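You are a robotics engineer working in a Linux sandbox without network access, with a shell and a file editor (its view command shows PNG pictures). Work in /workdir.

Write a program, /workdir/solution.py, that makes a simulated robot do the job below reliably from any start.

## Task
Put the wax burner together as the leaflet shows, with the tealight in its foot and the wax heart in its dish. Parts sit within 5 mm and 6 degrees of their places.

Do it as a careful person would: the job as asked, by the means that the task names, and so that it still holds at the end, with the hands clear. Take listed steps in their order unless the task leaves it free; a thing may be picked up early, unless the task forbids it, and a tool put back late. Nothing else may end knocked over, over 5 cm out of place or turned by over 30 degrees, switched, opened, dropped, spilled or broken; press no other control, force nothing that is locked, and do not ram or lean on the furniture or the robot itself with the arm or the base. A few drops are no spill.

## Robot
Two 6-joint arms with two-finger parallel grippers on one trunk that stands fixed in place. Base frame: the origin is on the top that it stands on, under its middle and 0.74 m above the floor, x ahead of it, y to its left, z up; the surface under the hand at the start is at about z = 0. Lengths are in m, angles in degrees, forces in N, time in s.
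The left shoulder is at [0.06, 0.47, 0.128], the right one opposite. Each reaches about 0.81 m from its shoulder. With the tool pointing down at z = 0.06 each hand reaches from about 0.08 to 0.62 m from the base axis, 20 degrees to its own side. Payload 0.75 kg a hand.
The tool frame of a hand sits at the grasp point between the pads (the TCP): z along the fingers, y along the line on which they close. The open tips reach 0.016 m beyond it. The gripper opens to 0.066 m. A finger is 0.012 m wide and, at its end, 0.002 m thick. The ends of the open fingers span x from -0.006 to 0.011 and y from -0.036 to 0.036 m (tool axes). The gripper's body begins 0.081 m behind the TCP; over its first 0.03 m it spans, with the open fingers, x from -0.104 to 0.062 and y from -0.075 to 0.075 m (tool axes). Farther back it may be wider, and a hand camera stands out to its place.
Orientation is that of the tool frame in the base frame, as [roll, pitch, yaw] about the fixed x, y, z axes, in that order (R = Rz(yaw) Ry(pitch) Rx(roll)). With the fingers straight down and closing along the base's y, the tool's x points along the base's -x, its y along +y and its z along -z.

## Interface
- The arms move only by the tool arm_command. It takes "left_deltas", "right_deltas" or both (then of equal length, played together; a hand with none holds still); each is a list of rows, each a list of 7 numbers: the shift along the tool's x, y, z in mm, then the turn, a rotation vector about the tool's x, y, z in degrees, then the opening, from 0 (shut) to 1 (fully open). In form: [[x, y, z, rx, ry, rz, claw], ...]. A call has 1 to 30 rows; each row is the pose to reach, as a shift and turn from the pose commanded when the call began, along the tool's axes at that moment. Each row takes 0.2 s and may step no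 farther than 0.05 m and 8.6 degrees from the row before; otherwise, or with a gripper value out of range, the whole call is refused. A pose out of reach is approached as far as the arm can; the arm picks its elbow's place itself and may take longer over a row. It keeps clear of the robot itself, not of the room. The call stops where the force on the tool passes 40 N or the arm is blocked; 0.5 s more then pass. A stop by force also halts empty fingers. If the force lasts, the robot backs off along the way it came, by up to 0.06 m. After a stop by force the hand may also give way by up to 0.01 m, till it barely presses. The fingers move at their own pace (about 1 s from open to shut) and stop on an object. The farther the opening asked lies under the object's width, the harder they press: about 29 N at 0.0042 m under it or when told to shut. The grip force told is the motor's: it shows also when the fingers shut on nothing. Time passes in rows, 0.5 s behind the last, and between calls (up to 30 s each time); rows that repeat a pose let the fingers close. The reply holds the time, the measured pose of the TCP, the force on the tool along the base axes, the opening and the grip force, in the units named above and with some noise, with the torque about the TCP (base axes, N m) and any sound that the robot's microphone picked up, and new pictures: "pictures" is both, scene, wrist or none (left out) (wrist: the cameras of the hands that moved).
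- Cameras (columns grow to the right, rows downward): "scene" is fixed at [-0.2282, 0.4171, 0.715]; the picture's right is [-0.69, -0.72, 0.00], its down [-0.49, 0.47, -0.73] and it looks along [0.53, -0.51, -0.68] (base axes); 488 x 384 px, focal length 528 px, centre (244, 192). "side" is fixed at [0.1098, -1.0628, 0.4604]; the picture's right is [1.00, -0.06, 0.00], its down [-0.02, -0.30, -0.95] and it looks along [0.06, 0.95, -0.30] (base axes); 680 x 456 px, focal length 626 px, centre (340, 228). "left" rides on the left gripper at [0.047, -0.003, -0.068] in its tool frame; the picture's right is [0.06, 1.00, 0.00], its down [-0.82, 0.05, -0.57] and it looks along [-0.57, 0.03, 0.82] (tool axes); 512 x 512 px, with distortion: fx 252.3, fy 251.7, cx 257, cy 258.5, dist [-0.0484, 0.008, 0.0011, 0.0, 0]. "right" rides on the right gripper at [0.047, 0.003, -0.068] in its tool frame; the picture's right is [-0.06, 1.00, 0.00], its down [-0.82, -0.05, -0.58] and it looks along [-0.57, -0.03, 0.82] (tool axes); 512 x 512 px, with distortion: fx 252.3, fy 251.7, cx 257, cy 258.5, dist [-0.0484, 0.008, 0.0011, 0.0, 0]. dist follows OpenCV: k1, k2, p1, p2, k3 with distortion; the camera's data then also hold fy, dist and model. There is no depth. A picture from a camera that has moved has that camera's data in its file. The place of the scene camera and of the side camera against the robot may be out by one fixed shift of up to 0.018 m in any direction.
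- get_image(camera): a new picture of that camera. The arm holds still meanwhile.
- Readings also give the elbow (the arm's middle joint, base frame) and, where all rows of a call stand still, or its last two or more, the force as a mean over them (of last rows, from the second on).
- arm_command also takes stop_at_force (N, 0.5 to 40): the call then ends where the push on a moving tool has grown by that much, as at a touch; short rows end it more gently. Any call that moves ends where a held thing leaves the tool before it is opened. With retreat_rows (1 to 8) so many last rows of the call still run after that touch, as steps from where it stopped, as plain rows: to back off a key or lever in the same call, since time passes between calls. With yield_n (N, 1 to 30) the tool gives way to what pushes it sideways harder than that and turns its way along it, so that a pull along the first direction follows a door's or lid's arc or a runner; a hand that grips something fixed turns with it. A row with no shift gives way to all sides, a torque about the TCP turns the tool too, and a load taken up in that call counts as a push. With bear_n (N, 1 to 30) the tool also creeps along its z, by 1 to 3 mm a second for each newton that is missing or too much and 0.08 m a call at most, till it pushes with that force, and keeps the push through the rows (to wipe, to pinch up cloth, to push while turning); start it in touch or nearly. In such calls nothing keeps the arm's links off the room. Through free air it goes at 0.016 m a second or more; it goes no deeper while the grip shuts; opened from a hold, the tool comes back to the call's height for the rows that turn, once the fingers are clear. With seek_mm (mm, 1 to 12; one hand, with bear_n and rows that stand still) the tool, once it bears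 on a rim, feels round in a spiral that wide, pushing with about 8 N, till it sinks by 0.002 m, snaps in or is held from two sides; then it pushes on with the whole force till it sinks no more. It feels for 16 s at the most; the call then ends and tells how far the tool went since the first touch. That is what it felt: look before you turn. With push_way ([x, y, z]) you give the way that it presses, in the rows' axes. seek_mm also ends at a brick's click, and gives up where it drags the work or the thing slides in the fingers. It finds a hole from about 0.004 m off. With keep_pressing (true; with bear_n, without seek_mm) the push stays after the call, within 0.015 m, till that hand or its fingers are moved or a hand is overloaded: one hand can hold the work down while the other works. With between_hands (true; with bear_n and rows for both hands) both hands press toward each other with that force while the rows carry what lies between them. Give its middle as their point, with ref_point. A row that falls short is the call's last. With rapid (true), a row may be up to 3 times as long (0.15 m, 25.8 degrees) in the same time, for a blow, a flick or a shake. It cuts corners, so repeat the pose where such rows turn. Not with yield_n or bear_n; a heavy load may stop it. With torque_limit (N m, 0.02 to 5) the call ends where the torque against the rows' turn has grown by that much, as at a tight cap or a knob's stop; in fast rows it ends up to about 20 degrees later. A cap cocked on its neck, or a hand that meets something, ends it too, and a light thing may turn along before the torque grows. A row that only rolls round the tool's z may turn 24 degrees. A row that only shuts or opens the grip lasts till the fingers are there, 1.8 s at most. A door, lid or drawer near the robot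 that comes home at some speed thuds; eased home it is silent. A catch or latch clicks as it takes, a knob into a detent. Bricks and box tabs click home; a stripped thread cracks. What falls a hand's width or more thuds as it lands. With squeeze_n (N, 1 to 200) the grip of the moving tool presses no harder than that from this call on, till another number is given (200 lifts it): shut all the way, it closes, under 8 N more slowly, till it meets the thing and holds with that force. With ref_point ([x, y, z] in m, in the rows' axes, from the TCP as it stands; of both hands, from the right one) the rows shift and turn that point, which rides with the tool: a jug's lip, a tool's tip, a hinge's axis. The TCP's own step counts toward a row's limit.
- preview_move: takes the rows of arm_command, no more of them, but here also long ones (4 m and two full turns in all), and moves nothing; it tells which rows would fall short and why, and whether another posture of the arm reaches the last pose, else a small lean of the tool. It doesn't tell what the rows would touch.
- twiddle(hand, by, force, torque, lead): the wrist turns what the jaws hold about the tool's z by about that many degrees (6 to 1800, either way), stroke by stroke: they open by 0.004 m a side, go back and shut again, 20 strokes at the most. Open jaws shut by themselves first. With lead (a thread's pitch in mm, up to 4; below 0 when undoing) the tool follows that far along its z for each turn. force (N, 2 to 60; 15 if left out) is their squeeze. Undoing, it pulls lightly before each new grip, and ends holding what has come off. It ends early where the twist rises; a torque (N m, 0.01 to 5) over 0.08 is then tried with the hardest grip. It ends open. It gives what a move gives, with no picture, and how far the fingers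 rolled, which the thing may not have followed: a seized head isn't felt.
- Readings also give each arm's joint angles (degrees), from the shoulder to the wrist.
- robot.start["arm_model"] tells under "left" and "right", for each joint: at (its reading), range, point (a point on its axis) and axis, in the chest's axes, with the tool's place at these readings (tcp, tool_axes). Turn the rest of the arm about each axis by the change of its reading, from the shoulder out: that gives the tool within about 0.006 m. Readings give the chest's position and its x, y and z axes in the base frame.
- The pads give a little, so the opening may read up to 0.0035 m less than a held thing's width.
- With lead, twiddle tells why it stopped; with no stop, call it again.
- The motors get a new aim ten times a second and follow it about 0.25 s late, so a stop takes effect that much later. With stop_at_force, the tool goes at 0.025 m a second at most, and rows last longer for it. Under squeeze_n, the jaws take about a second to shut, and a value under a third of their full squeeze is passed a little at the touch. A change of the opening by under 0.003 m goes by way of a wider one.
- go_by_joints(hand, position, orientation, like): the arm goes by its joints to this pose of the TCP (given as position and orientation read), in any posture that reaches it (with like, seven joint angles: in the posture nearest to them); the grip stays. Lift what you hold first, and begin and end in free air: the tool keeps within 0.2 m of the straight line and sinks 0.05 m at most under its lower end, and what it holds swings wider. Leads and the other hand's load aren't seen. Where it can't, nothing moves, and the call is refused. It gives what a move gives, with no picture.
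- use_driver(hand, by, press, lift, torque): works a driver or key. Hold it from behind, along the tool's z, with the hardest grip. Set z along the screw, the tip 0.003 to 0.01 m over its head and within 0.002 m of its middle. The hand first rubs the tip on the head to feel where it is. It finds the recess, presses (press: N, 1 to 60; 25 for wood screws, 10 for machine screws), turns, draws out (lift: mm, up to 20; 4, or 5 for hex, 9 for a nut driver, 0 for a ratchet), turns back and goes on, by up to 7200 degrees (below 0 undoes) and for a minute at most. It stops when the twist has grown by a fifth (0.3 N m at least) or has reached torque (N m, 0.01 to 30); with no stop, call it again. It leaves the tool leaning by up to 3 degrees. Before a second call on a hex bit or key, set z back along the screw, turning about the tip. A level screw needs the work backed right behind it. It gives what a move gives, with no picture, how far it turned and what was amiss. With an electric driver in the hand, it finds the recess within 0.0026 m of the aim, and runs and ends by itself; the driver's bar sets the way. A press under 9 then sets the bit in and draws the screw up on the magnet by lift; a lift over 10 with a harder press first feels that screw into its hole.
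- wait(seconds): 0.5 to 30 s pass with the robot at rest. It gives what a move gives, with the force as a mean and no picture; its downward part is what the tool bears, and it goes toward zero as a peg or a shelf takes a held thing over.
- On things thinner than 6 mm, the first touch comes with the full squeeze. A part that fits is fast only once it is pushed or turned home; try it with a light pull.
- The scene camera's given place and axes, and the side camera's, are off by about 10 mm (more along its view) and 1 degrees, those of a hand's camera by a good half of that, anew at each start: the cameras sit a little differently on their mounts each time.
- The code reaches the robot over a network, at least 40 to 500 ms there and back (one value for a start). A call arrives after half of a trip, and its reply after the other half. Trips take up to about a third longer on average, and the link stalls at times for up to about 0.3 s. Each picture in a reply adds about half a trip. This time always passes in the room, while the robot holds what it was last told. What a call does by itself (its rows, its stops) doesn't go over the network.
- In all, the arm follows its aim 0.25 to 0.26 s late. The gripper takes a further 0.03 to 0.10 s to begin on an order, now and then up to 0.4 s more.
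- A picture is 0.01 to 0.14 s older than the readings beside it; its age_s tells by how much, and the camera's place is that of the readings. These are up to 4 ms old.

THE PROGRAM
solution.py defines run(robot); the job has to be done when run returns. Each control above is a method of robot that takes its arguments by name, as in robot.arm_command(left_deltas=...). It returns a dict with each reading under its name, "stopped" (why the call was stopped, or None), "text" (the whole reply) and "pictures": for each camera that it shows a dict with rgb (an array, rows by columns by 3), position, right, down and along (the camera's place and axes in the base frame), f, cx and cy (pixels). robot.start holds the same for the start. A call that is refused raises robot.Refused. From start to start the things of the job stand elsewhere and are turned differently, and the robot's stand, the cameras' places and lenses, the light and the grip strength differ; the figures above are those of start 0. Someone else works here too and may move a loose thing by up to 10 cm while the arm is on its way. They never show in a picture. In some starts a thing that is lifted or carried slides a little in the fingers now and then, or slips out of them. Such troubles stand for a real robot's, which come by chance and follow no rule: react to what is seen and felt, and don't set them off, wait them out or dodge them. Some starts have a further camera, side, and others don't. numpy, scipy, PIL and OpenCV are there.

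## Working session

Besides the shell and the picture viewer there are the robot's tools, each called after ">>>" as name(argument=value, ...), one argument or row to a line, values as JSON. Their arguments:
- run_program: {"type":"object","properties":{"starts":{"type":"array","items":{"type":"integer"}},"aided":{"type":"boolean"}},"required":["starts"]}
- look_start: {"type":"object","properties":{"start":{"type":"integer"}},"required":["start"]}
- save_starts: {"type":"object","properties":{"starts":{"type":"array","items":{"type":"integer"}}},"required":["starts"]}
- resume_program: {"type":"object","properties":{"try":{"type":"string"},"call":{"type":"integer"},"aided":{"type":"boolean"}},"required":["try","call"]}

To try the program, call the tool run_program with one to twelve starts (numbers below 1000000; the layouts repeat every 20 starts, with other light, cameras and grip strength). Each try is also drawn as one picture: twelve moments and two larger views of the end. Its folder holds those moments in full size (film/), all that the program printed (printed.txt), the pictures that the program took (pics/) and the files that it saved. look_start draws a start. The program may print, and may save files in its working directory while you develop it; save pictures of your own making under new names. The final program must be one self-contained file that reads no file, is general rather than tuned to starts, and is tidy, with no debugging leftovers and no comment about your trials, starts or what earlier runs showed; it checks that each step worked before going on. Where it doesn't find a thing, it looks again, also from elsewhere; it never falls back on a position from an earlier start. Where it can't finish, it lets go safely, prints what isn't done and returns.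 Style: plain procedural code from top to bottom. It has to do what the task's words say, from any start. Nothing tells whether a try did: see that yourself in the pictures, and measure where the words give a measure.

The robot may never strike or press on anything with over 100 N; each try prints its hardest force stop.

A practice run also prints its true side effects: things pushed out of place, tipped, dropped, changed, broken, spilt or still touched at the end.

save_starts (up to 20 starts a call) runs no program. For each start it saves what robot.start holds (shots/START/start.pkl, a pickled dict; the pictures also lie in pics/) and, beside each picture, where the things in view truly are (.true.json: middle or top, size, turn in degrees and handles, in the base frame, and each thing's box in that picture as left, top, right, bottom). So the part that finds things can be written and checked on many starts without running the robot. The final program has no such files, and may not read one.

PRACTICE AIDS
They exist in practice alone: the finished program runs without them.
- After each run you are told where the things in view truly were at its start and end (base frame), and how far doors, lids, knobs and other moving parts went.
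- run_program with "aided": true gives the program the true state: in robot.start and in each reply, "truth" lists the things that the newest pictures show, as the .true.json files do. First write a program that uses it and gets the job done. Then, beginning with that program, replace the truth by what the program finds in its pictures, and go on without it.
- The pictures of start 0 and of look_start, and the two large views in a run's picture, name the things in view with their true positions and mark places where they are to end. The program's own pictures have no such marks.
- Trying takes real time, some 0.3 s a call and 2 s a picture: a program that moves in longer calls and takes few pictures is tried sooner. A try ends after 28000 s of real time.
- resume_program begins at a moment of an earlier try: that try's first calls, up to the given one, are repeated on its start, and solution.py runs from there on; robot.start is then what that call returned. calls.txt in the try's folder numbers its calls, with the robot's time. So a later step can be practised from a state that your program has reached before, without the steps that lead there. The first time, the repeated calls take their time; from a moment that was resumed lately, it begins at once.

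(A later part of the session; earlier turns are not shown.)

```bash
cd /workdir && ls && wc -l src/*.py && cat src/10_base.py
```

```text
dev
pics
runs
shots
solution.py
src
start0
tmp
  332 src/10_base.py
  409 src/20_vision.py
  121 src/30_find.py
  204 src/40_plan.py
  274 src/50_job.py
 1340 total
"""Puts the wax burner together: tealight, three legs, ring, dish, heart.

All places are given in the kit frame: its origin is on the table under the middle of
the burner's foot, x points across the board toward the leaflet, z up. Every picture of
a hand camera is matched against the kit's edges, which corrects that arm's readings.
Lengths are in metres and angles in radians; poses are 4 x 4 matrices.
"""
from contextlib import suppress
from functools import partial

import cv2
import numpy as np
from scipy.spatial.transform import Rotation
import pickle  #DBG

DEG = np.pi / 180
HANDS = ("left", "right")
UP = np.array([0.0, 0.0, 1.0])

# The board and what stands around it.
BOARD_HALF, BOARD_TOP = np.array([0.1297, 0.2997]), 0.009
MAT_HALF, MAT_TOP = np.array([0.126, 0.2963]), 0.0094
HOLDERS = [np.array([-0.07, y, 0]) for y in (0.13, 0.185, 0.24)]
HOLDER_RADIUS, HOLDER_TOP = 0.0128, 0.026
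RESTS = [np.array([x, y, 0]) for x in np.linspace(0.012, 0.088, 13) for y in (0.141, 0.229)]  # bars under the ring
REST_RADIUS, REST_TOP = 0.008, 0.023
LEAFLET_EDGE, LEAFLET_LEAN = 0.15, 35 * DEG
POST = [(0, 0.062, 0.05), (0, 0.11, 0.036), (-0.01, 0.2, 0.03), (-0.045, 0.4, 0.035)]  # between the arms: x, top, radius
WALL = 0.615  # how far to the side an elbow may go

# The parts. Each has its origin in the middle of its underside.
RADIUS = {"foot": 0.062, "tealight": 0.019, "leg": 0.005, "ring": 0.056, "dish": 0.042, "heart": 0.02}
HEIGHT = {"foot": 0.022, "tealight": 0.016, "leg": 0.096, "ring": 0.008, "dish": 0.029, "heart": 0.016}
HOLES = [0.046 * np.array([np.cos(a), np.sin(a), 0]) for a in np.radians([0, 120, 240])]  # in foot and ring
RING_INSIDE, DISH_FLARE = 0.034, 6 * DEG
HALF_HEART = np.array([[-15.3, 0], [-11.3, -5], [-7, -10], [-2.7, -14], [1.3, -16.5], [6, -17.7], [10.3, -17.1],
                       [13.7, -14.7], [15.1, -10.8], [14.5, -7], [12.4, -3.5], [9.5, 0]]) / 1000
PERIOD = {"foot": 120 * DEG, "ring": 120 * DEG, "heart": 360 * DEG}  # the other parts are round

# The steps of the leaflet: where each part sits in the foot's frame, and how deep it sinks into what holds it.
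SEATS = {"tealight": UP * 0.015,
         "leg 1": HOLES[2] + UP * 0.008, "leg 2": HOLES[0] + UP * 0.008, "leg 3": HOLES[1] + UP * 0.008,
         "ring": UP * 0.094, "dish": UP * 0.092, "heart": UP * 0.098}
DEPTH = {"tealight": 0.007, "leg": 0.014, "ring": 0.01, "dish": 0.01, "heart": 0.023}
ATTEMPTS = 8  # for each part

# The hands.
FULL_OPENING = 0.066
SQUEEZE = 20  # N
PAD = np.array([0.003, 0.0, 0.011])  # where the fingers hold a part, in the tool frame
# A finger from its end up: z, least and greatest x, thickness, and the room that it is given.
FINGER_SECTIONS = np.array([[16, -3, 9, 2, 0], [8, -6, 11, 5, 1], [0, -8, 12, 9, 2], [-10, -11, 14, 13, 3],
                            [-25, -16, 17, 20, 5], [-45, -20, 20, 29, 8], [-65, -20, 20, 36, 10]]) / 1000
JOINT_LAG = np.radians([0.13, 0.52, 0.41, 0.15, 0.2, 0.16])  # how far friction holds a joint back
JOINT_SAG = np.radians([0, 0.75, 0.51, 0, 0.04, 0])  # how far the arm's weight bends it

# Poses of the left hand in the robot's frame, mirrored for the right: x, y, z, heading and tilt in degrees.
PARKED = (0.31, 0.36, 0.24, -20, 0)
LOOKOUTS = [(0.28, 0.09, 0.25, -20, 0), (0.17, 0.12, 0.24, 0, 0), (0.29, 0.28, 0.22, -10, -12),
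            (0.22, 0.12, 0.17, -60, 20), (0.32, 0.14, 0.17, -100, 5), (0.36, 0.12, 0.24, 0, -5),
            (0.2, 0.25, 0.19, -50, -20), (0.21, 0.04, 0.22, -50, 0)]

arms = {}  # by hand: the arm's model and what has been learnt of its errors
world = {}  # the robot, its last reply and the places of the parts


def note(*words):  #DBG
    np.set_printoptions(suppress=True, linewidth=220, precision=2)  #DBG
    with open("log.txt", "a") as f:  #DBG
        print("[%d]" % world.get("calls", 0), *[round(float(w), 2) if isinstance(w, float) else w for w in words], file=f)  #DBG
#DBG
#DBG
def show(pose):  #DBG
    x = np.r_[pose[:3, 3], Rotation.from_matrix(pose[:3, :3]).as_euler("zyx")[::-1]] if np.ndim(pose) == 2 else pose  #DBG
    return "(" + " ".join("%.1f" % v for v in x[:3] * 1000) + " | " + " ".join("%.1f" % v for v in x[3:] / DEG) + ")"  #DBG
#DBG
#DBG
def keep(name, thing):  #DBG
    def slim(t):  #DBG
        if isinstance(t, dict):  #DBG
            return {k: slim(v) for k, v in t.items() if k not in ("image", "clear", "robot", "reply")}  #DBG
        return [slim(v) for v in t] if isinstance(t, (list, tuple)) else t  #DBG
    with open("keep.pkl", "ab") as f:  #DBG
        pickle.dump((world.get("calls", 0), name, slim(thing)), f)  #DBG
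#DBG
#DBG
def truths(reply):  #DBG
    for t in reply.get("truth") or []:  #DBG
        if "ring" in t["name"] and "kit0" not in world: world["kit0"] = np.array(t["centre"]) - [.05, .185, .027]  #DBG
    known = world.setdefault("truth", [])  #DBG
    for t in reply.get("truth") or []:  #DBG
        line = "%s %s yaw %s tilt %s" % (t["name"], np.round((np.array(t["centre"]) - world.get("kit0", 0)) * 1000).astype(int), t["yaw"], t["tilt"])  #DBG
        if line not in known: known.append(line); note("   TRUE", line)  #DBG
#DBG
#DBG
# ---------------------------------------------------------------- poses

def rot(vector):
    return cv2.Rodrigues(np.asarray(vector, float))[0]


def frame(axes=np.eye(3), origin=(0, 0, 0)):
    pose = np.eye(4)
    pose[:3, :3], pose[:3, 3] = axes, origin
    return pose


def spin(angle):
    return frame(rot(UP * angle))


def inv(pose):
    return frame(pose[:3, :3].T, -pose[:3, :3].T @ pose[:3, 3])


def apply(pose, points):
    return np.asarray(points) @ pose[:3, :3].T + pose[:3, 3]


def shifted(pose, shift):
    return frame(pose[:3, :3], pose[:3, 3] + shift)


def nudged(pose, step):
    """The pose shifted by step[:3] and turned about its own origin by step[3:]."""
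    return frame(rot(step[3:]) @ pose[:3, :3], pose[:3, 3] + step[:3])


def step_between(start, end):
    turn = Rotation.from_matrix(end[:3, :3] @ start[:3, :3].T).as_rotvec()
    return np.r_[end[:3, 3] - start[:3, 3], turn]


def length(vectors):
    return np.linalg.norm(vectors, axis=-1)


def unit(vectors):
    return vectors / (length(vectors)[..., None] + 1e-12)


def tilt_of(pose):
    return np.arccos(np.clip(pose[2, 2], -1, 1))


def spread(shift, turn):
    """Covariance of a pose from its standard deviations, in metres and degrees."""
    return np.diag(np.r_[np.ones(3) * shift, np.ones(3) * turn * DEG] ** 2)


# ---------------------------------------------------------------- the arms' model

def other(hand):
    return HANDS[1 - HANDS.index(hand)]


def read_pose(hand):
    reply = world["reply"]
    axes = Rotation.from_euler("xyz", reply[hand + "_orientation"], degrees=True).as_matrix()
    return frame(axes, reply[hand + "_position"])


def opening_of(hand):
    return world["reply"][hand + "_gripper_width"]


def forward(arm, joints):
    """Tool pose for waist, shoulder, elbow, forearm roll, wrist pitch and wrist roll."""
    upper = rot([0, 0, joints[0]]) @ rot([0, joints[1], 0])
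    fore = upper @ rot([0, joints[2], 0])
    wrist = fore @ rot([joints[3], 0, 0]) @ rot([0, joints[4], 0]) @ rot([joints[5], 0, 0])
    origin = arm["shoulder"] + arm["links"] @ np.array([upper[:, 0], fore[:, 0], wrist[:, 0]])
    return frame(wrist @ rot([0, np.pi / 2, 0]), origin)


def inverse(arm, pose, near=None):
    """Joints for a tool pose: with the wrist bent downward, or as close as can be to near."""
    upper, fore, hand = arm["links"]
    wrist = pose[:3, 3] - hand * pose[:3, 2] - arm["shoulder"]
    cosine = (wrist @ wrist - upper ** 2 - fore ** 2) / (2 * upper * fore)
    elbow = np.arccos(np.clip(cosine, -1, 1))
    waist = np.arctan2(wrist[1], wrist[0])
    shoulder = -np.arctan2(wrist[2], length(wrist[:2]))
    shoulder -= np.arctan2(fore * np.sin(elbow), upper + fore * np.cos(elbow))
    rest = rot([0, -shoulder - elbow, 0]) @ rot([0, 0, -waist]) @ pose[:3, :3] @ rot([0, -np.pi / 2, 0])
    joints = np.array([waist, shoulder, elbow, np.arctan2(rest[1, 0], -rest[2, 0]),
                       np.arccos(np.clip(rest[0, 0], -1, 1)), np.arctan2(rest[0, 1], rest[0, 2])])
    if near is None:
        return joints
    flipped = joints * [1, 1, 1, 1, -1, 1] + [0, 0, 0, np.pi, 0, np.pi]
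    return near + min(((j - near + np.pi) % (2 * np.pi) - np.pi for j in (joints, flipped)), key=length)


def true_pose(arm, joints, errors):
    """Tool pose in the kit frame. The errors are those of the base, the joints and the tool."""
    base, tool = nudged(np.eye(4), errors[:6]), nudged(np.eye(4), errors[12:])
    return base @ arm["base"] @ forward(arm, joints + errors[6:12]) @ tool


def joints_for(hand, pose, near=None):
    arm = arms[hand]
    errors = arm["errors"]
    base, tool = nudged(np.eye(4), errors[:6]), nudged(np.eye(4), errors[12:])
    return inverse(arm, inv(base @ arm["base"]) @ pose @ inv(tool), near) - errors[6:12]


def tool_pose(hand):
    arm = arms[hand]
    return true_pose(arm, arm["joints"], arm["errors"])


def shoulder_of(hand):
    return apply(arms[hand]["base"], arms[hand]["shoulder"])


def forget_errors(hand, base):
    deviations = np.r_[0.02, 0.02, 0.005, np.radians([0.4, 0.4, 4]),
                       np.radians([0.6, 0.8, 0.8, 2.5, 2.5, 2.5]), [0.001] * 3, [0.5 * DEG] * 3]
    arms[hand].update(base=base, errors=np.zeros(18), doubt=np.diag(deviations ** 2))


def set_up_arm(hand):
    start = world["reply"]
    model, picture = start["arm_model"][hand], start["pictures"][hand]
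    chain = np.array([model["point"][1], model["point"][3], model["point"][5], model["tcp"]])
    axes = Rotation.from_matrix(np.array([picture[k] for k in ("right", "down", "along")]).T)
    arm = arms[hand] = {
        "shoulder": chain[0] + start["chest position"],
        "links": length(np.diff(chain, axis=0)),
        "lens": np.r_[picture["f"], picture["fy"], picture["cx"] - 0.5, picture["cy"] - 0.5, picture["dist"][:4]],
        "mount": inv(read_pose(hand)) @ frame(axes.as_matrix(), picture["position"]),
        "gains": np.ones(3, np.float32),
        "command": read_pose(hand),
        "opening": FULL_OPENING,
        "sag": np.zeros(6),
        "located": False,
        "stopped": False,
    }
    arm["joints"] = inverse(arm, read_pose(hand))
    forget_errors(hand, np.eye(4))


def finger_balls(side, opening):
    """A finger's corners in the tool frame, each with the room that it is given."""
    return np.array([[x, side * (opening / 2 + y), z, room] for z, front, back, thickness, room in FINGER_SECTIONS
                     for x in (front, back) for y in (0, thickness)])


# ---------------------------------------------------------------- moving

def take_reply(reply):
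    world["reply"] = reply
    for hand, arm in arms.items():
        arm["joints"] = inverse(arm, read_pose(hand), arm["joints"])
    world["calls"] = world.get("calls", 0) + 1  #DBG
    for line in reply["text"].split("\n"):  #DBG
        if not line.startswith(("left_", "right_", "chest", "clock", "left joints", "right joints")): note("TEXT", line)  #DBG


def send(hand, commands, **options):
    """Plays commanded tool poses (robot frame) at the present opening; a stop raises InterruptedError."""
    arm = arms[hand]
    while commands:
        batch, commands = commands[:30], commands[30:]
        steps = [step_between(np.eye(4), inv(arm["command"]) @ command) for command in batch]
        rows = [np.r_[step[:3] * 1000, step[3:] / DEG, arm["opening"] / FULL_OPENING].tolist() for step in steps]
        take_reply(world["robot"].arm_command(**{hand + "_deltas": rows}, **options))
        if world["reply"]["stopped"]:
            arm.update(command=command_for(arm, arm["joints"], 0), stopped=True)
            raise InterruptedError(world["reply"]["stopped"])
        arm["command"] = batch[-1]


def way_through(hand, joints, goals, stride):
    """Joint angles along straight lines from these joints through the goals."""
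    arm, way = arms[hand], []
    for goal in goals:
        first, last = joints, joints_for(hand, goal)
        origin = true_pose(arm, first, arm["errors"])[:3, 3]
        shift = goal[:3, 3] - origin
        count = int(max(length(shift) / stride, np.abs(last - first).sum() / (7.5 * DEG))) + 1
        for share in np.r_[0.2, 1:count + 1] / count:
            axes = true_pose(arm, first + share * (last - first), arm["errors"])[:3, :3]
            joints = joints_for(hand, frame(axes, origin + share * shift), joints)
            way.append(joints)
    return way


def command_for(arm, joints, sense):
    """The pose to command so that the joints, turning in this sense, get there in spite of sag and lag."""
    load = np.ones(6)
    load[1] = arm["links"][:2] @ np.cos(np.cumsum(joints[1:3])) / 0.35
    return forward(arm, joints - arm["sag"] + load * (JOINT_LAG * sense - JOINT_SAG))


def move(hand, *goals, speed=0.15, touching=False):
    """Takes the tool through the goals on straight lines, and learns from how far it fell short."""
    arm = arms[hand]
    joints, sense, commands, travel = arm["joints"], np.zeros(6), [], 0.0
    for ahead in way_through(hand, joints, goals, 0.2 * speed):
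        sense = np.clip(sense + (ahead - joints) / (0.05 * DEG), -1, 1)
        joints, travel = ahead, travel + length(ahead - joints)
        commands.append(command_for(arm, joints, sense))
    send(hand, commands + commands[-1:] * 3 + [command_for(arm, joints, 0)])
    arm["doubt"][12:, 12:] += spread(0.0003, 0.06) * min(travel, 1.0)
    keep("move", (hand, arm["joints"] - joints, sense, travel, arm["sag"].copy(), touching, goals, joints))  #DBG
    note("  move", hand, show(goals[-1]), "miss", show(step_between(goals[-1], tool_pose(hand))), "F", world["reply"][hand + "_ft_force"], "w", opening_of(hand) * 1000)  #DBG
    if not touching:
        arm["sag"] += [0.05, 0.25, 0.2, 0.05, 0.1, 0.05] * np.clip(arm["joints"] - joints, -0.4 * DEG, 0.4 * DEG)


def take_command(hand):
    """Gives the commanded pose outright, as all later moves are told relative to it."""
    pose = arms[hand]["command"]
    angles = Rotation.from_matrix(pose[:3, :3]).as_euler("xyz", degrees=True)
    take_reply(world["robot"].go_by_joints(hand=hand, position=pose[:3, 3].tolist(), orientation=angles.tolist(),
                                           like=world["reply"][hand + "_joint angles"]))


def set_opening(hand, opening, squeeze=200):
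    arm = arms[hand]
    if opening != arm["opening"]:
        arm["opening"] = opening
        send(hand, [arm["command"]] * 5, squeeze_n=squeeze)
        note("  grip", hand, opening * 1000.0, "->", opening_of(hand) * 1000, world["reply"][hand + "_gripper_force"])  #DBG


def pointing(heading, tilt, place):
    """Tool pose at a place, facing along a heading and tilted that way from straight down."""
    return frame(rot(UP * heading) @ rot([0, np.pi - tilt, 0]), place)
```

```bash
cd /workdir && cat src/20_vision.py
```

```text
# ---------------------------------------------------------------- pictures

def project(view, points):
    fx, fy, cx, cy, k1, k2, p1, p2 = view["lens"]
    local = apply(inv(view["camera"]), points)
    depth = np.maximum(local[..., 2], 1e-4)
    x, y = np.clip(local[..., 0] / depth, -3, 3), np.clip(local[..., 1] / depth, -3, 3)
    square = x * x + y * y
    radial = 1 + k1 * square + k2 * square ** 2
    return np.stack([fx * (x * radial + 2 * p1 * x * y + p2 * (square + 2 * x * x)) + cx,
                     fy * (y * radial + 2 * p2 * x * y + p1 * (square + 2 * y * y)) + cy], -1)


def colours_at(view, pixels):
    """Colours at a two-dimensional array of pixels."""
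    return cv2.remap(view["image"], pixels.astype(np.float32), None, cv2.INTER_CUBIC,
                     borderMode=cv2.BORDER_REPLICATE).clip(0)


def in_sight(view, pixels):
    rows, columns = view["clear"].shape
    index = np.clip(np.round(pixels).astype(int), 0, [columns - 1, rows - 1])
    return view["clear"][index[..., 1], index[..., 0]]


def tone(colours):
    """Brightness, and the logarithms of red and of blue over green."""
    logs = np.log(colours + 4)
    return colours.mean(-1), logs[..., 0] - logs[..., 1], logs[..., 2] - logs[..., 1]


def is_foot(light, red, blue):
    return (light > 60) & ((red > 0.08) | (light > 230)) & (red < 0.42) & (np.abs(blue) < 0.14)


def is_mat(light, red, blue):
    return (light > 35) & (np.abs(red) < 0.15) & (blue > -0.09) & (blue < 0.2)


def is_board_rim(light, red, blue):
    return (light > 70) & (red > -0.02) & (red < 0.25) & (blue < -0.09) & (blue > -0.45)


def is_wood(light, red, blue):
    return (light > 20) & (red > 0.15) & (blue < -0.1) & (blue > -0.6) & (red + blue > -0.12)


def is_brass(light, red, blue):
    return (light > 20) & (red > -0.02) & (blue < -0.33) & (red + blue < -0.2)


def is_dish(light, red, blue):
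    return (light > 20) & (red < -0.12) & (blue < -0.09) & (red + blue < -0.29)


def is_heart(light, red, blue):
    return (light > 25) & (red > 0.3) & (blue > 0.11)


def is_tealight(light, red, blue):
    return (light > 70) & (red > -0.02) & (red < 0.16) & (blue > -0.2) & ((blue < -0.025) | (light > 235))


def find_edges(view, pixels, normals, reach, rule):
    """Along each normal, the strongest edge whose inner and outer tones pass the rule."""
    steps = np.arange(-reach - 2.5, reach + 2.51, 0.5)
    lines = pixels[:, None] + normals[:, None] * steps[:, None]
    across = (normals[:, ::-1] * [1, -1])[:, None]
    colours = sum(colours_at(view, lines + side * across) for side in (-0.8, 0, 0.8)) / 3
    slope = length(colours[:, 6:-2] - colours[:, 2:-6])
    before, here, after, steps = slope[:, :-2], slope[:, 1:-1], slope[:, 2:], steps[5:-5]
    peaks = (here >= before) & (here > after) & (here > 8) & rule(tone(colours[:, 1:-9]), tone(colours[:, 9:-1]))
    score = peaks * here * (1 - 0.5 * (steps / reach) ** 2)
    best = np.arange(len(pixels)), score.argmax(1)
    bend = np.maximum(2 * here[best] - before[best] - after[best], 1e-6)
    hits = pixels + normals * (steps[best[1]] + 0.25 * (after[best] - before[best]) / bend)[:, None]
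    return hits, (score[best] > 0) & in_sight(view, hits)


def match_outline(view, outline, pose, reach):
    """Pairs outline points with edges: the points, their edges, their normals and the number in sight."""
    pairs, tried = [(np.zeros((0, 3)), np.zeros((0, 2)), np.zeros((0, 2)))], 0
    for points, outward, along, rule in outline(apply(inv(pose), view["camera"][:3, 3])):
        pixels, out, ahead = (project(view, apply(pose, points + 1e-4 * d)) for d in (0, outward, along))
        normals = unit((ahead - pixels)[:, ::-1] * [1, -1])
        normals *= np.sign((normals * (out - pixels)).sum(1))[:, None]
        seen = in_sight(view, pixels)
        if seen.any():
            hits, found = find_edges(view, pixels[seen], normals[seen], reach, rule)
            pairs.append((points[seen][found], hits[found], normals[seen][found]))
            tried += seen.sum()
    return [np.vstack(column) for column in zip(*pairs)] + [tried]


def fit_pose(outline, guess, doubt, views, reaches=(8, 5, 3, 2)):
    """Fits an outline to the edges in the views, starting from a guess with that covariance.

    Gives the pose, its covariance, and for each view the number and share of matched points.
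    """
    pose, prior = guess, np.linalg.inv(doubt)
    for reach in reaches:
        matches = [match_outline(view, outline, pose, reach) for view in views]
        for scale in np.array([1, 0.6, 0.4, 0.25, 0.2]) * reach:
            weight, pull, counts = prior.copy(), prior @ step_between(pose, guess), []
            for view, (points, hits, normals, _) in zip(views, matches):
                placed = apply(pose, points)
                pixels = project(view, placed)
                misses = ((hits - pixels) * normals).sum(1)
                slope = np.stack([((project(view, placed + 1e-5 * axis) - pixels) * normals).sum(1) / 1e-5
                                  for axis in np.eye(3)], 1)
                slope = np.c_[slope, np.cross(placed - pose[:3, 3], slope)]
                trust = 1 / (1 + (misses / scale) ** 2) / max(0.6, scale) ** 2
                weight += slope.T @ (slope * trust[:, None])
                pull += slope.T @ (misses * trust)
                counts.append((np.abs(misses) < 1).sum())
            pose = nudged(pose, np.linalg.solve(weight, pull))
    counts = np.array(counts)
    return pose, np.linalg.inv(weight), counts, counts / np.maximum([m[3] for m in matches], 1)


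def top_view(view, height, low, high, cell):
    """The picture laid on a level plane: its points, their colours, and which are in sight."""
    x, y = np.meshgrid(np.arange(low[0], high[0], cell), np.arange(low[1], high[1], cell), indexing="ij")
    points = np.stack([x, y, np.full_like(x, height)], -1)
    pixels = project(view, points)
    return points, colours_at(view, pixels), in_sight(view, pixels)


# ---------------------------------------------------------------- outlines
# An outline gives, for the eye's place in the thing's frame, a list of edges:
# points, outward directions, directions along the edge, and a rule for the tones.

def circle(middle, radius, count):
    angles = np.arange(count) * 2 * np.pi / count
    outward = np.c_[np.cos(angles), np.sin(angles), np.zeros(count)]
    return middle + radius * outward, outward, np.cross(UP, outward)


def arc(middle, radius, count, eye, low, high):
    """That part of a circle whose outward direction faces the eye by between low and high."""
    points, outward, along = circle(middle, radius, count)
    facing = (unit(eye - points) * outward).sum(1)
    chosen = (facing > low) & (facing < high)
    return points[chosen], outward[chosen], along[chosen]


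def segment(start, end, outward, count):
    points = np.linspace(start, end, count + 2)[1:-1]
    return points, np.tile(outward, (count, 1)), np.tile(unit(points[1] - points[0]), (count, 1))


def border_of(colour):
    return lambda inner, outer: colour(*inner) & ~colour(*outer)


def silhouette(eye, lower, upper, rule, sides=4):
    """Silhouette of the solid between two closed level curves."""
    (bottom, outward, along), top = lower, upper[0]
    wall = unit(np.cross(along, top - bottom))
    facing = ((eye - top) * wall).sum(1) > 0
    edges = []
    for points, face in ((top, UP), (bottom, -UP)):
        chosen = facing != ((eye - points[0]) @ face > 0)
        edges.append((points[chosen], wall[chosen] + face, along[chosen], rule))
    for index in np.flatnonzero(facing != np.roll(facing, 1)) if sides else ():
        edges.append((*segment(bottom[index], top[index], outward[index], sides), rule))
    return edges


def board_outline(eye):
    edges = [(*circle(holder + UP * HOLDER_TOP, HOLDER_RADIUS, 16),
              lambda inner, outer: (inner[0] > 1.1 * outer[0]) & (inner[2] > -0.2) & is_mat(*outer))
             for holder in HOLDERS]
    for outward in np.array([[1, 0, 0], [-1, 0, 0], [0, 1, 0], [0, -1, 0]]):
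        half = np.cross(UP, outward) * np.r_[MAT_HALF - 0.012, 0]
        count = int(length(half) / 0.004)
        middle = outward * np.r_[MAT_HALF, 0] + UP * MAT_TOP
        edges.append((*segment(middle - half, middle + half, outward, count),
                      lambda inner, outer: is_mat(*inner) & is_board_rim(*outer)))
        middle = outward * np.r_[BOARD_HALF, 0] + UP * BOARD_TOP
        if (middle - eye) @ outward > 0:
            edges.append((*segment(middle - half, middle + half, outward, count),
                          lambda inner, outer: is_board_rim(*inner) & (outer[1] < inner[1] - 0.06)))
    return edges


def foot_outline(eye):
    top = UP * HEIGHT["foot"]
    edges = [(*arc(top, RADIUS["foot"] - 0.0002, 120, eye, -1, -0.02),
              lambda inner, outer: is_foot(*inner) & is_mat(*outer) & (inner[0] > outer[0])),
             (*arc(top, RADIUS["foot"], 120, eye, 0.15, 1),
              lambda inner, outer: is_foot(*inner) & is_foot(*outer) & (inner[0] > outer[0]))]
    for hole in HOLES:
        edges.append((*arc(top + hole, 0.0062, 20, eye, -0.1, 1),
                      lambda inner, outer: is_foot(*outer) & (inner[0] < 0.8 * outer[0]) & (inner[2] > -0.2)))
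    return edges


def placed(outline, place, eye):
    return [(points + place, *rest) for points, *rest in outline(eye - place)]


def kit_outline(eye):
    """The board with the foot in its middle."""
    return board_outline(eye) + placed(foot_outline, UP * BOARD_TOP, eye)


def tealight_outline(eye):
    top = circle(UP * HEIGHT["tealight"], RADIUS["tealight"] - 0.0004, 60)
    return [(*top, lambda inner, outer: is_tealight(*inner) & (~is_tealight(*outer) | (inner[0] > 1.2 * outer[0])))]


def leg_outline(eye, sunk=0.0):
    """A leg with its pin, without the length that is sunk in a hole."""
    def brass(inner, outer):
        return (inner[1] > 0) & (inner[2] < -0.16) & (inner[2] < outer[2] - 0.14) & (outer[2] > -0.4)

    bottom, shoulder = (circle(UP * z, 0.0049, 28) for z in (sunk, 0.086))
    root, neck, tip = (circle(UP * z, radius, 16) for z, radius in ((0.089, 0.003), (0.093, 0.003), (0.096, 0.0013)))
    top, end, *sides = silhouette(eye, bottom, shoulder, brass, 36)
    point, _, *taper = silhouette(eye, neck, tip, brass, 3)
    return [top, *sides, point, *taper, *silhouette(eye, root, neck, brass, 3)[2:]] + [end] * (sunk == 0)


def ring_outline(eye):
    def hollow(inner, outer):
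        return is_wood(*outer) & ((inner[0] < 0.75 * outer[0]) | ~is_wood(*inner))

    top = UP * HEIGHT["ring"]
    edges = silhouette(eye, circle(0 * UP, RADIUS["ring"], 100), circle(top, RADIUS["ring"], 100), border_of(is_wood), 0)
    edges.append((*circle(top, RING_INSIDE, 60), hollow))
    return edges + [(*circle(top + hole, 0.004, 14), hollow) for hole in HOLES]


def dish_outline(eye):
    rim, _, *sides = silhouette(eye, circle(UP * 0.011, 0.04, 100), circle(UP * 0.028, 0.042, 100), border_of(is_dish))
    return [
        rim, *sides,
        (*arc(UP * 0.029, 0.0422, 100, eye, 0.45, 1), lambda inner, outer: is_dish(*inner) & (inner[0] > 1.1 * outer[0])),
        (*arc(UP * 0.029, 0.0384, 100, eye, 0, 1), lambda inner, outer: is_dish(*inner) & (inner[0] < 0.9 * outer[0]))]


def heart_outline(eye):
    corners = np.c_[np.vstack([HALF_HEART, HALF_HEART[-2::-1] * [1, -1]]), np.zeros(2 * len(HALF_HEART) - 1)]
    sides = [segment(a, b, unit(np.cross(b - a, UP)), 4) for a, b in zip(corners, corners[1:])]
    points, outward, along = (np.vstack(column) for column in zip(*sides))
    top, facing = points + UP * HEIGHT["heart"], (unit(eye - points) * outward).sum(1)
    far, near = facing < 0, facing > 0.2
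    return [(top[far], outward[far] + UP, along[far], border_of(is_heart)),
            (top[near], outward[near], along[near], lambda inner, outer: is_heart(*inner) & (outer[1] > 0.2)),
            (points[near], outward[near] - UP, along[near], lambda inner, outer: (inner[1] > 0.2) & (outer[1] < 0.12))]


OUTLINE = {"foot": foot_outline, "tealight": tealight_outline, "leg": leg_outline,
           "ring": ring_outline, "dish": dish_outline, "heart": heart_outline}
COLOUR = {"foot": is_foot, "tealight": is_tealight, "leg": is_brass,
          "ring": is_wood, "dish": is_dish, "heart": is_heart}


def finger_corners(side, opening):
    """A finger's silhouette, from its back over its end to its inner face, in the tool frame."""
    corners = np.array([[13.81, 13.21, -10], [8.65, 1.61, 16], [8.65, 0, 16], [-1.29, 0, 16], [-14.37, 3.66, -20]])
    return (corners / 1000 + [0, opening / 2, 0]) * [1, side, 1]


def finger_edges(opening):
    edges = []
    for side in (1, -1):
        back, end, near, far, inside = finger_corners(side, opening)
        for edge in (segment(back, end, UP, 16), segment(near, far, [0, -side, 0], 6),
                     segment(far, inside, [0, -side, 0], 16)):
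            edges.append((*edge, lambda inner, outer: (inner[0] < 90) & (outer[0] > inner[0] + 20)))
    return edges


# ---------------------------------------------------------------- where the hands are

def clear_of_fingers(hand, view):
    """Mask of the picture without its border and the fingers of either hand."""
    own, rows = dict(view, camera=arms[hand]["mount"]), len(view["image"])
    hidden = np.ones(view["image"].shape[:2], np.uint8)
    hidden[1:-1, 1:-1] = 0
    for side in (1, -1):
        back, end, near, far, inside = finger_corners(side, opening_of(hand))
        root = end + 1.7 * (back - end)
        border = project(own, [root + [0, side * 0.1, 0], root, end, near, far, inside, far + 2.2 * (inside - far)])
        border = np.vstack([border, [border[-1, 0], 2 * rows], [border[0, 0], 2 * rows]])
        cv2.fillPoly(hidden, [np.round(border).astype(np.int32)], 1)
        corners = apply(tool_pose(other(hand)), finger_balls(side, opening_of(other(hand)))[:, :3])
        if all(arm["located"] for arm in arms.values()) and apply(inv(view["camera"]), corners)[:, 2].min() > 0.03:
            cv2.fillPoly(hidden, [cv2.convexHull(np.round(project(view, corners)).astype(np.int32))], 1)
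    return cv2.dilate(hidden, np.ones((7, 7), np.uint8)) == 0


def look(hand, landmarks=board_outline):
    """A new view from the hand's camera, placed in the kit frame."""
    arm = arms[hand]
    reply = world["robot"].get_image(camera=hand)
    image = reply["pictures"][hand]["rgb"] * arm["gains"]
    world["calls"] = world.get("calls", 0) + 1; truths(reply)  #DBG
    if world["calls"] < 7: note("KEYS", list(reply))  #DBG
    view = {"image": image, "lens": arm["lens"], "camera": tool_pose(hand) @ arm["mount"]}
    view["clear"] = clear_of_fingers(hand, view)
    view["id"] = world["calls"]  #DBG
    cv2.imwrite("v%03d.png" % view["id"], np.dstack([(image / arm["gains"])[..., ::-1].round(), 254 + view["clear"]]).astype(np.uint8))  #DBG
    view.update(hand=hand, gains=arm["gains"].copy())  #DBG
    if arm["located"]:
        correct_arm(hand, view, landmarks, (6, 3, 2))
    keep("view", (view, arm))  #DBG
    return view


def correct_arm(hand, view, landmarks, reaches):
    """Updates the arm's errors from where the view shows the kit (a Kalman filter)."""
    arm = arms[hand]
    arm["doubt"][12:, 12:] += spread(0.0002, 0.05)
    tool = tool_pose(hand)
    effect = np.array([step_between(np.eye(4), tool @ inv(true_pose(arm, arm["joints"], arm["errors"] + change)))
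                       for change in 1e-5 * np.eye(18)]).T / 1e-5
    before = effect @ arm["doubt"] @ effect.T
    kit, after, counts, shares = fit_pose(landmarks, np.eye(4), before, [view], reaches)
    if counts[0] < 30 or shares[0] < 0.2:
        note("  kit NOT SEEN", hand, counts, shares)  #DBG
        return 0.0
    gain = arm["doubt"] @ effect.T @ np.linalg.inv(before)
    arm["errors"] += gain @ step_between(np.eye(4), kit)
    arm["doubt"] -= gain @ (before - after) @ gain.T
    arm["errors"] += gain @ step_between(np.eye(4), tool_pose(hand) @ inv(tool) @ kit)
    view["camera"] = tool_pose(hand) @ arm["mount"]
    note("  kit", hand, counts, shares, "tool moved", show(step_between(tool, tool_pose(hand))))  #DBG
    return shares[0]


def find_mount(hand):
    """Finds where the camera sits on the hand from how it sees the open fingers."""
    arm = arms[hand]
    view = look(hand)
    view.update(camera=arm["mount"], clear=np.ones_like(view["clear"]))
    edges = finger_edges(opening_of(hand))
    points, outward = (np.vstack([edge[k] for edge in edges]) for k in (0, 1))
    shifts = np.mgrid[-20:21:1.5, -20:21:1.5, -36:46:3].reshape(3, -1).T / 1000 @ arm["mount"][:3, :3].T
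    inner, outer = (np.log(colours_at(view, project(view, points + side * outward + shifts[:, None])).mean(-1) + 10)
                    for side in (-0.0015, 0.0015))
    guess = frame(origin=shifts[np.clip(outer - inner, -0.7, 0.7).sum(1).argmax()])
    fingers, _, _, shares = fit_pose(lambda eye: edges, guess, spread(0.01, 0.4), [view])
    note("mount", hand, show(guess), show(inv(fingers)), shares)  #DBG
    if shares[0] > 0.6:
        arm["mount"] = inv(fingers) @ arm["mount"]
    return shares[0] > 0.6


def spot_kit(view):
    """Rough pose of the kit in a view placed in the robot's frame, or None."""
    cell, height = 0.004, BOARD_TOP + HEIGHT["foot"]
    points, colours, seen = top_view(view, height, (-0.02, -0.42), (0.58, 0.42), cell)
    _, red, blue = tone(colours)
    tints = np.dstack([(tint - np.median(tint[seen])) * seen for tint in (red, blue)])
    radius = length(np.mgrid[-19:20, -19:20].T) * cell
    pattern = np.dstack([0.2 * (radius < RADIUS["foot"]), -0.35 * (radius < 0.02)])
    score = cv2.matchTemplate(tints.astype(np.float32), pattern.astype(np.float32), cv2.TM_CCOEFF_NORMED)
    row, column = np.unravel_index(score.argmax(), score.shape)
    middle = points[row + 19, column + 19] * [1, 1, 0]
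    note("spot kit", score.max().item(), middle * 1000)  #DBG
    if score.max() < 0.55:
        return None
    # The holes are the darkest spots of the foot; the board's front edge faces the robot.
    poses = [shifted(spin(angle), middle) for angle in np.radians(np.arange(-60, 60, 2))]
    spots = np.vstack([np.outer(np.linspace(0.85, 1.15, 7), hole) for hole in HOLES]) + UP * height
    light = colours_at(view, project(view, np.array([apply(pose, spots) for pose in poses])))
    return poses[light.mean((1, 2)).argmin()]


def balance_colours(hand, view):
    """Sets the camera's colour gains so that the mat around the foot is grey."""
    pixels = project(view, np.array([circle(UP * MAT_TOP, radius, 60)[0] for radius in (0.095, 0.105, 0.115)]))
    colours = colours_at(view, pixels)[in_sight(view, pixels)] + 4
    gains = (np.median(colours[:, 1:2] / colours, axis=0) * [1, 1, 1.02]).astype(np.float32)
    arms[hand]["gains"] = arms[hand]["gains"] * gains
    view["image"] = view["image"] * gains
    note("gains", hand, arms[hand]["gains"])  #DBG


def locate_kit(hand):
    """Looks for the kit from above, from several places if need be, and ties the arm to it."""
    arm, mounted = arms[hand], find_mount(hand)
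    for lookout in LOOKOUTS:
        move(hand, lookout_pose(hand, lookout))
        mounted = mounted or find_mount(hand)
        view = look(hand)
        kit = spot_kit(view)
        if kit is None or not mounted:
            continue
        forget_errors(hand, inv(kit))
        view["camera"] = tool_pose(hand) @ arm["mount"]
        balance_colours(hand, view)
        if correct_arm(hand, view, kit_outline, (14, 14, 10, 8, 5, 3, 2)) > 0.45:
            arm["located"] = True
            return True
        forget_errors(hand, np.eye(4))
        arm["gains"] = np.ones(3, np.float32)
    return False


def lookout_pose(hand, lookout):
    x, y, z, heading, tilt = lookout
    side = np.sign(arms[hand]["shoulder"][1])
    return arms[hand]["base"] @ pointing(side * heading * DEG, tilt * DEG, [x, side * y, z])
```

```bash
cd /workdir && cat src/30_find.py
```

```text
# ---------------------------------------------------------------- finding the parts

def kind_of(name):
    return name.split()[0]


def ground_at(points):
    return BOARD_TOP * (np.abs(points[..., :2]) < BOARD_HALF).all(-1)


def middle_of(name):
    return apply(world["parts"][name], UP * HEIGHT[kind_of(name)] / 2)


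def seat_of(name):
    """The pose in which a part belongs. The dish has some play, which the heart shares."""
    seat = world["parts"]["foot"] @ frame(origin=SEATS[name])
    if name == "heart" and "dish" in world["seated"]:
        return shifted(seat, (middle_of("dish") - seat[:3, 3]) * [0.5, 0.5, 0])
    return seat


def miss_of(name, pose):
    """How far a pose is from the part's seat: its shift, its tilt and its turn."""
    seat, period = seat_of(name), PERIOD.get(kind_of(name), 1e-6)
    turn = np.arctan2(pose[:3, 0] @ seat[:3, 1], pose[:3, 0] @ seat[:3, 0])
    return pose[:3, 3] - seat[:3, 3], tilt_of(pose), (turn + period / 2) % period - period / 2


def fit_part(kind, guess, views, doubt=spread(0.004, 5), reaches=(14, 8, 5, 3, 2)):
    """A part's pose near a guess, and the share of its outline that the views bear out."""
    if kind not in PERIOD:
        axis = np.r_[0, 0, 0, guess[:3, 2]]
        no_spin = np.eye(6) - 0.999 * np.outer(axis, axis)
        doubt = no_spin @ doubt @ no_spin
    sunk = kind == "leg" and guess[2, 2] > 0.9 and guess[2, 3] < 0.03
    pose, _, counts, shares = fit_pose(partial(leg_outline, sunk=0.02) if sunk else OUTLINE[kind], guess, doubt, views, reaches)
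    return pose, np.mean(shares * np.minimum(counts / 15, 1))


def fit_held(kind, tool, held, views):
    """Like fit_part for a held part, which can only slide and swing in the plane between the fingers."""
    lever = np.eye(6)
    lever[:3, 3:] = np.cross(np.eye(3), held[:3, 3] - PAD).T
    lever = np.kron(np.eye(2), tool[:3, :3]) @ lever
    doubt = lever @ spread(np.array([0.003, 0.0005, 0.003]), np.array([1.5, 5, 1.5])) @ lever.T
    best = fit_part(kind, tool @ held, views, doubt)
    for swing, slide in np.mgrid[-24:25:12, 0:0.011:0.01].reshape(2, -1).T if best[1] < 0.7 else ():
        slip = frame(rot([0, swing * DEG, 0]), PAD + [0, 0, slide]) @ frame(origin=-PAD)
        fit = fit_part(kind, tool @ slip @ held, views, doubt)
        if fit[1] > best[1] + 0.08:
            best = fit
    return best


def patches(kind, view, level, low, high):
    """The patches of a kind's colour between two corners, each as its points, for a part lying at this level."""
    cell, height = 0.002, level + (RADIUS[kind] if kind == "leg" else 0.8 * HEIGHT[kind])
    points, colours, seen = top_view(view, height, low, high, cell)
    points[..., 2] = level if level > BOARD_TOP else ground_at(points)
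    light, red, blue = tone(colours)
    mask = (COLOUR[kind](light, red, blue) & seen & (light > 105 * (kind == "tealight"))).astype(np.uint8)
    width = {"leg": 3, "ring": 5}.get(kind, 7)
    mask = cv2.morphologyEx(cv2.medianBlur(mask, 3), cv2.MORPH_OPEN, np.ones((width, width), np.uint8))
    _, labels, stats, _ = cv2.connectedComponentsWithStats(mask)
    area = 2 * RADIUS[kind] * max(HEIGHT[kind], 1.5 * RADIUS[kind])
    misfit = np.abs(np.log(stats[1:, 4] * cell ** 2 / area))
    return [points[labels == index + 1] for index in np.argsort(misfit)[:6] if misfit[index] < 1.3]


def guesses(kind, patch):
    """The ways in which a part could lie to make this patch."""
    middle = patch.mean(0)
    if kind != "leg":
        turns = {"heart": range(0, 360, 45), "ring": range(0, 120, 12), "foot": range(-60, 60, 15)}.get(kind, [0])
        return [shifted(spin(turn * DEG), middle) for turn in turns]
    way = np.linalg.svd((patch - middle) * [1, 1, 0], full_matrices=False)[2][0]
    poses = []
    for along in (way, -way):
        end = middle + along * ((patch - middle) @ along).min()
        poses.append(frame(origin=end + along * RADIUS[kind]))
        poses.append(frame(rot(np.cross(UP, along) * np.pi / 2), end + UP * RADIUS[kind]))
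    return poses


def spot(name, view):
    """The pose that best explains a patch of the part's colour, and how well; other parts are left out."""
    kind = kind_of(name)
    others = [middle_of(other) for other in world["parts"] if other != name and kind_of(other) == kind]
    doubt = spread(np.array([0.015, 0.015, 0.002 + 0.15 * RADIUS[kind]]), np.array([10, 10, 20]))
    regions = [(BOARD_TOP, (-0.34, -0.5), (LEAFLET_EDGE + 0.02, 0.5))]
    if name in ("ring", "dish", "heart") and "leg 3" in world["seated"]:
        seat = seat_of(name)[:3, 3]
        regions.append((seat[2], seat - 0.08, seat + 0.08))
    fits = [fit_part(kind, guess, [view], doubt, (12, 7, 4, 2)) for region in regions
            for patch in patches(kind, view, *region) for guess in guesses(kind, patch)]
    fits = [fit for fit in fits if all(length(apply(fit[0], UP * HEIGHT[kind] / 2) - m) > 0.02 for m in others)]
    return max(fits, key=lambda fit: fit[1], default=(None, 0.0))


def burner_outline(eye):
    """The foot with the legs and the ring, as far as they are in."""
    rigid = [name for name in world["seated"] if kind_of(name) in ("leg", "ring")]
    return foot_outline(eye) + [edge for name in rigid for edge in placed(OUTLINE[kind_of(name)], SEATS[name], eye)]


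def follow_burner(views, guess):
    """Updates where the burner stands and lines the views up on it; False if they don't show it there."""
    level = spread(np.array([0.004, 0.004, 1e-5]), np.array([0.01, 0.01, 2]))
    foot, _, counts, shares = fit_pose(burner_outline, guess, level, views, (12, 7, 4, 2))
    note("  burner", show(foot), counts, shares)  #DBG
    if not any((counts > 60) & (shares > 0.25)):
        return False
    for view in views:
        seen = fit_pose(burner_outline, foot, spread(0.001, 0.1), [view], (3, 2))[0]
        view["camera"] = foot @ inv(seen) @ view["camera"]
    change = foot @ inv(world["parts"]["foot"])
    world["parts"].update({name: change @ world["parts"][name] for name in world["seated"]}, foot=foot)
    return True
```

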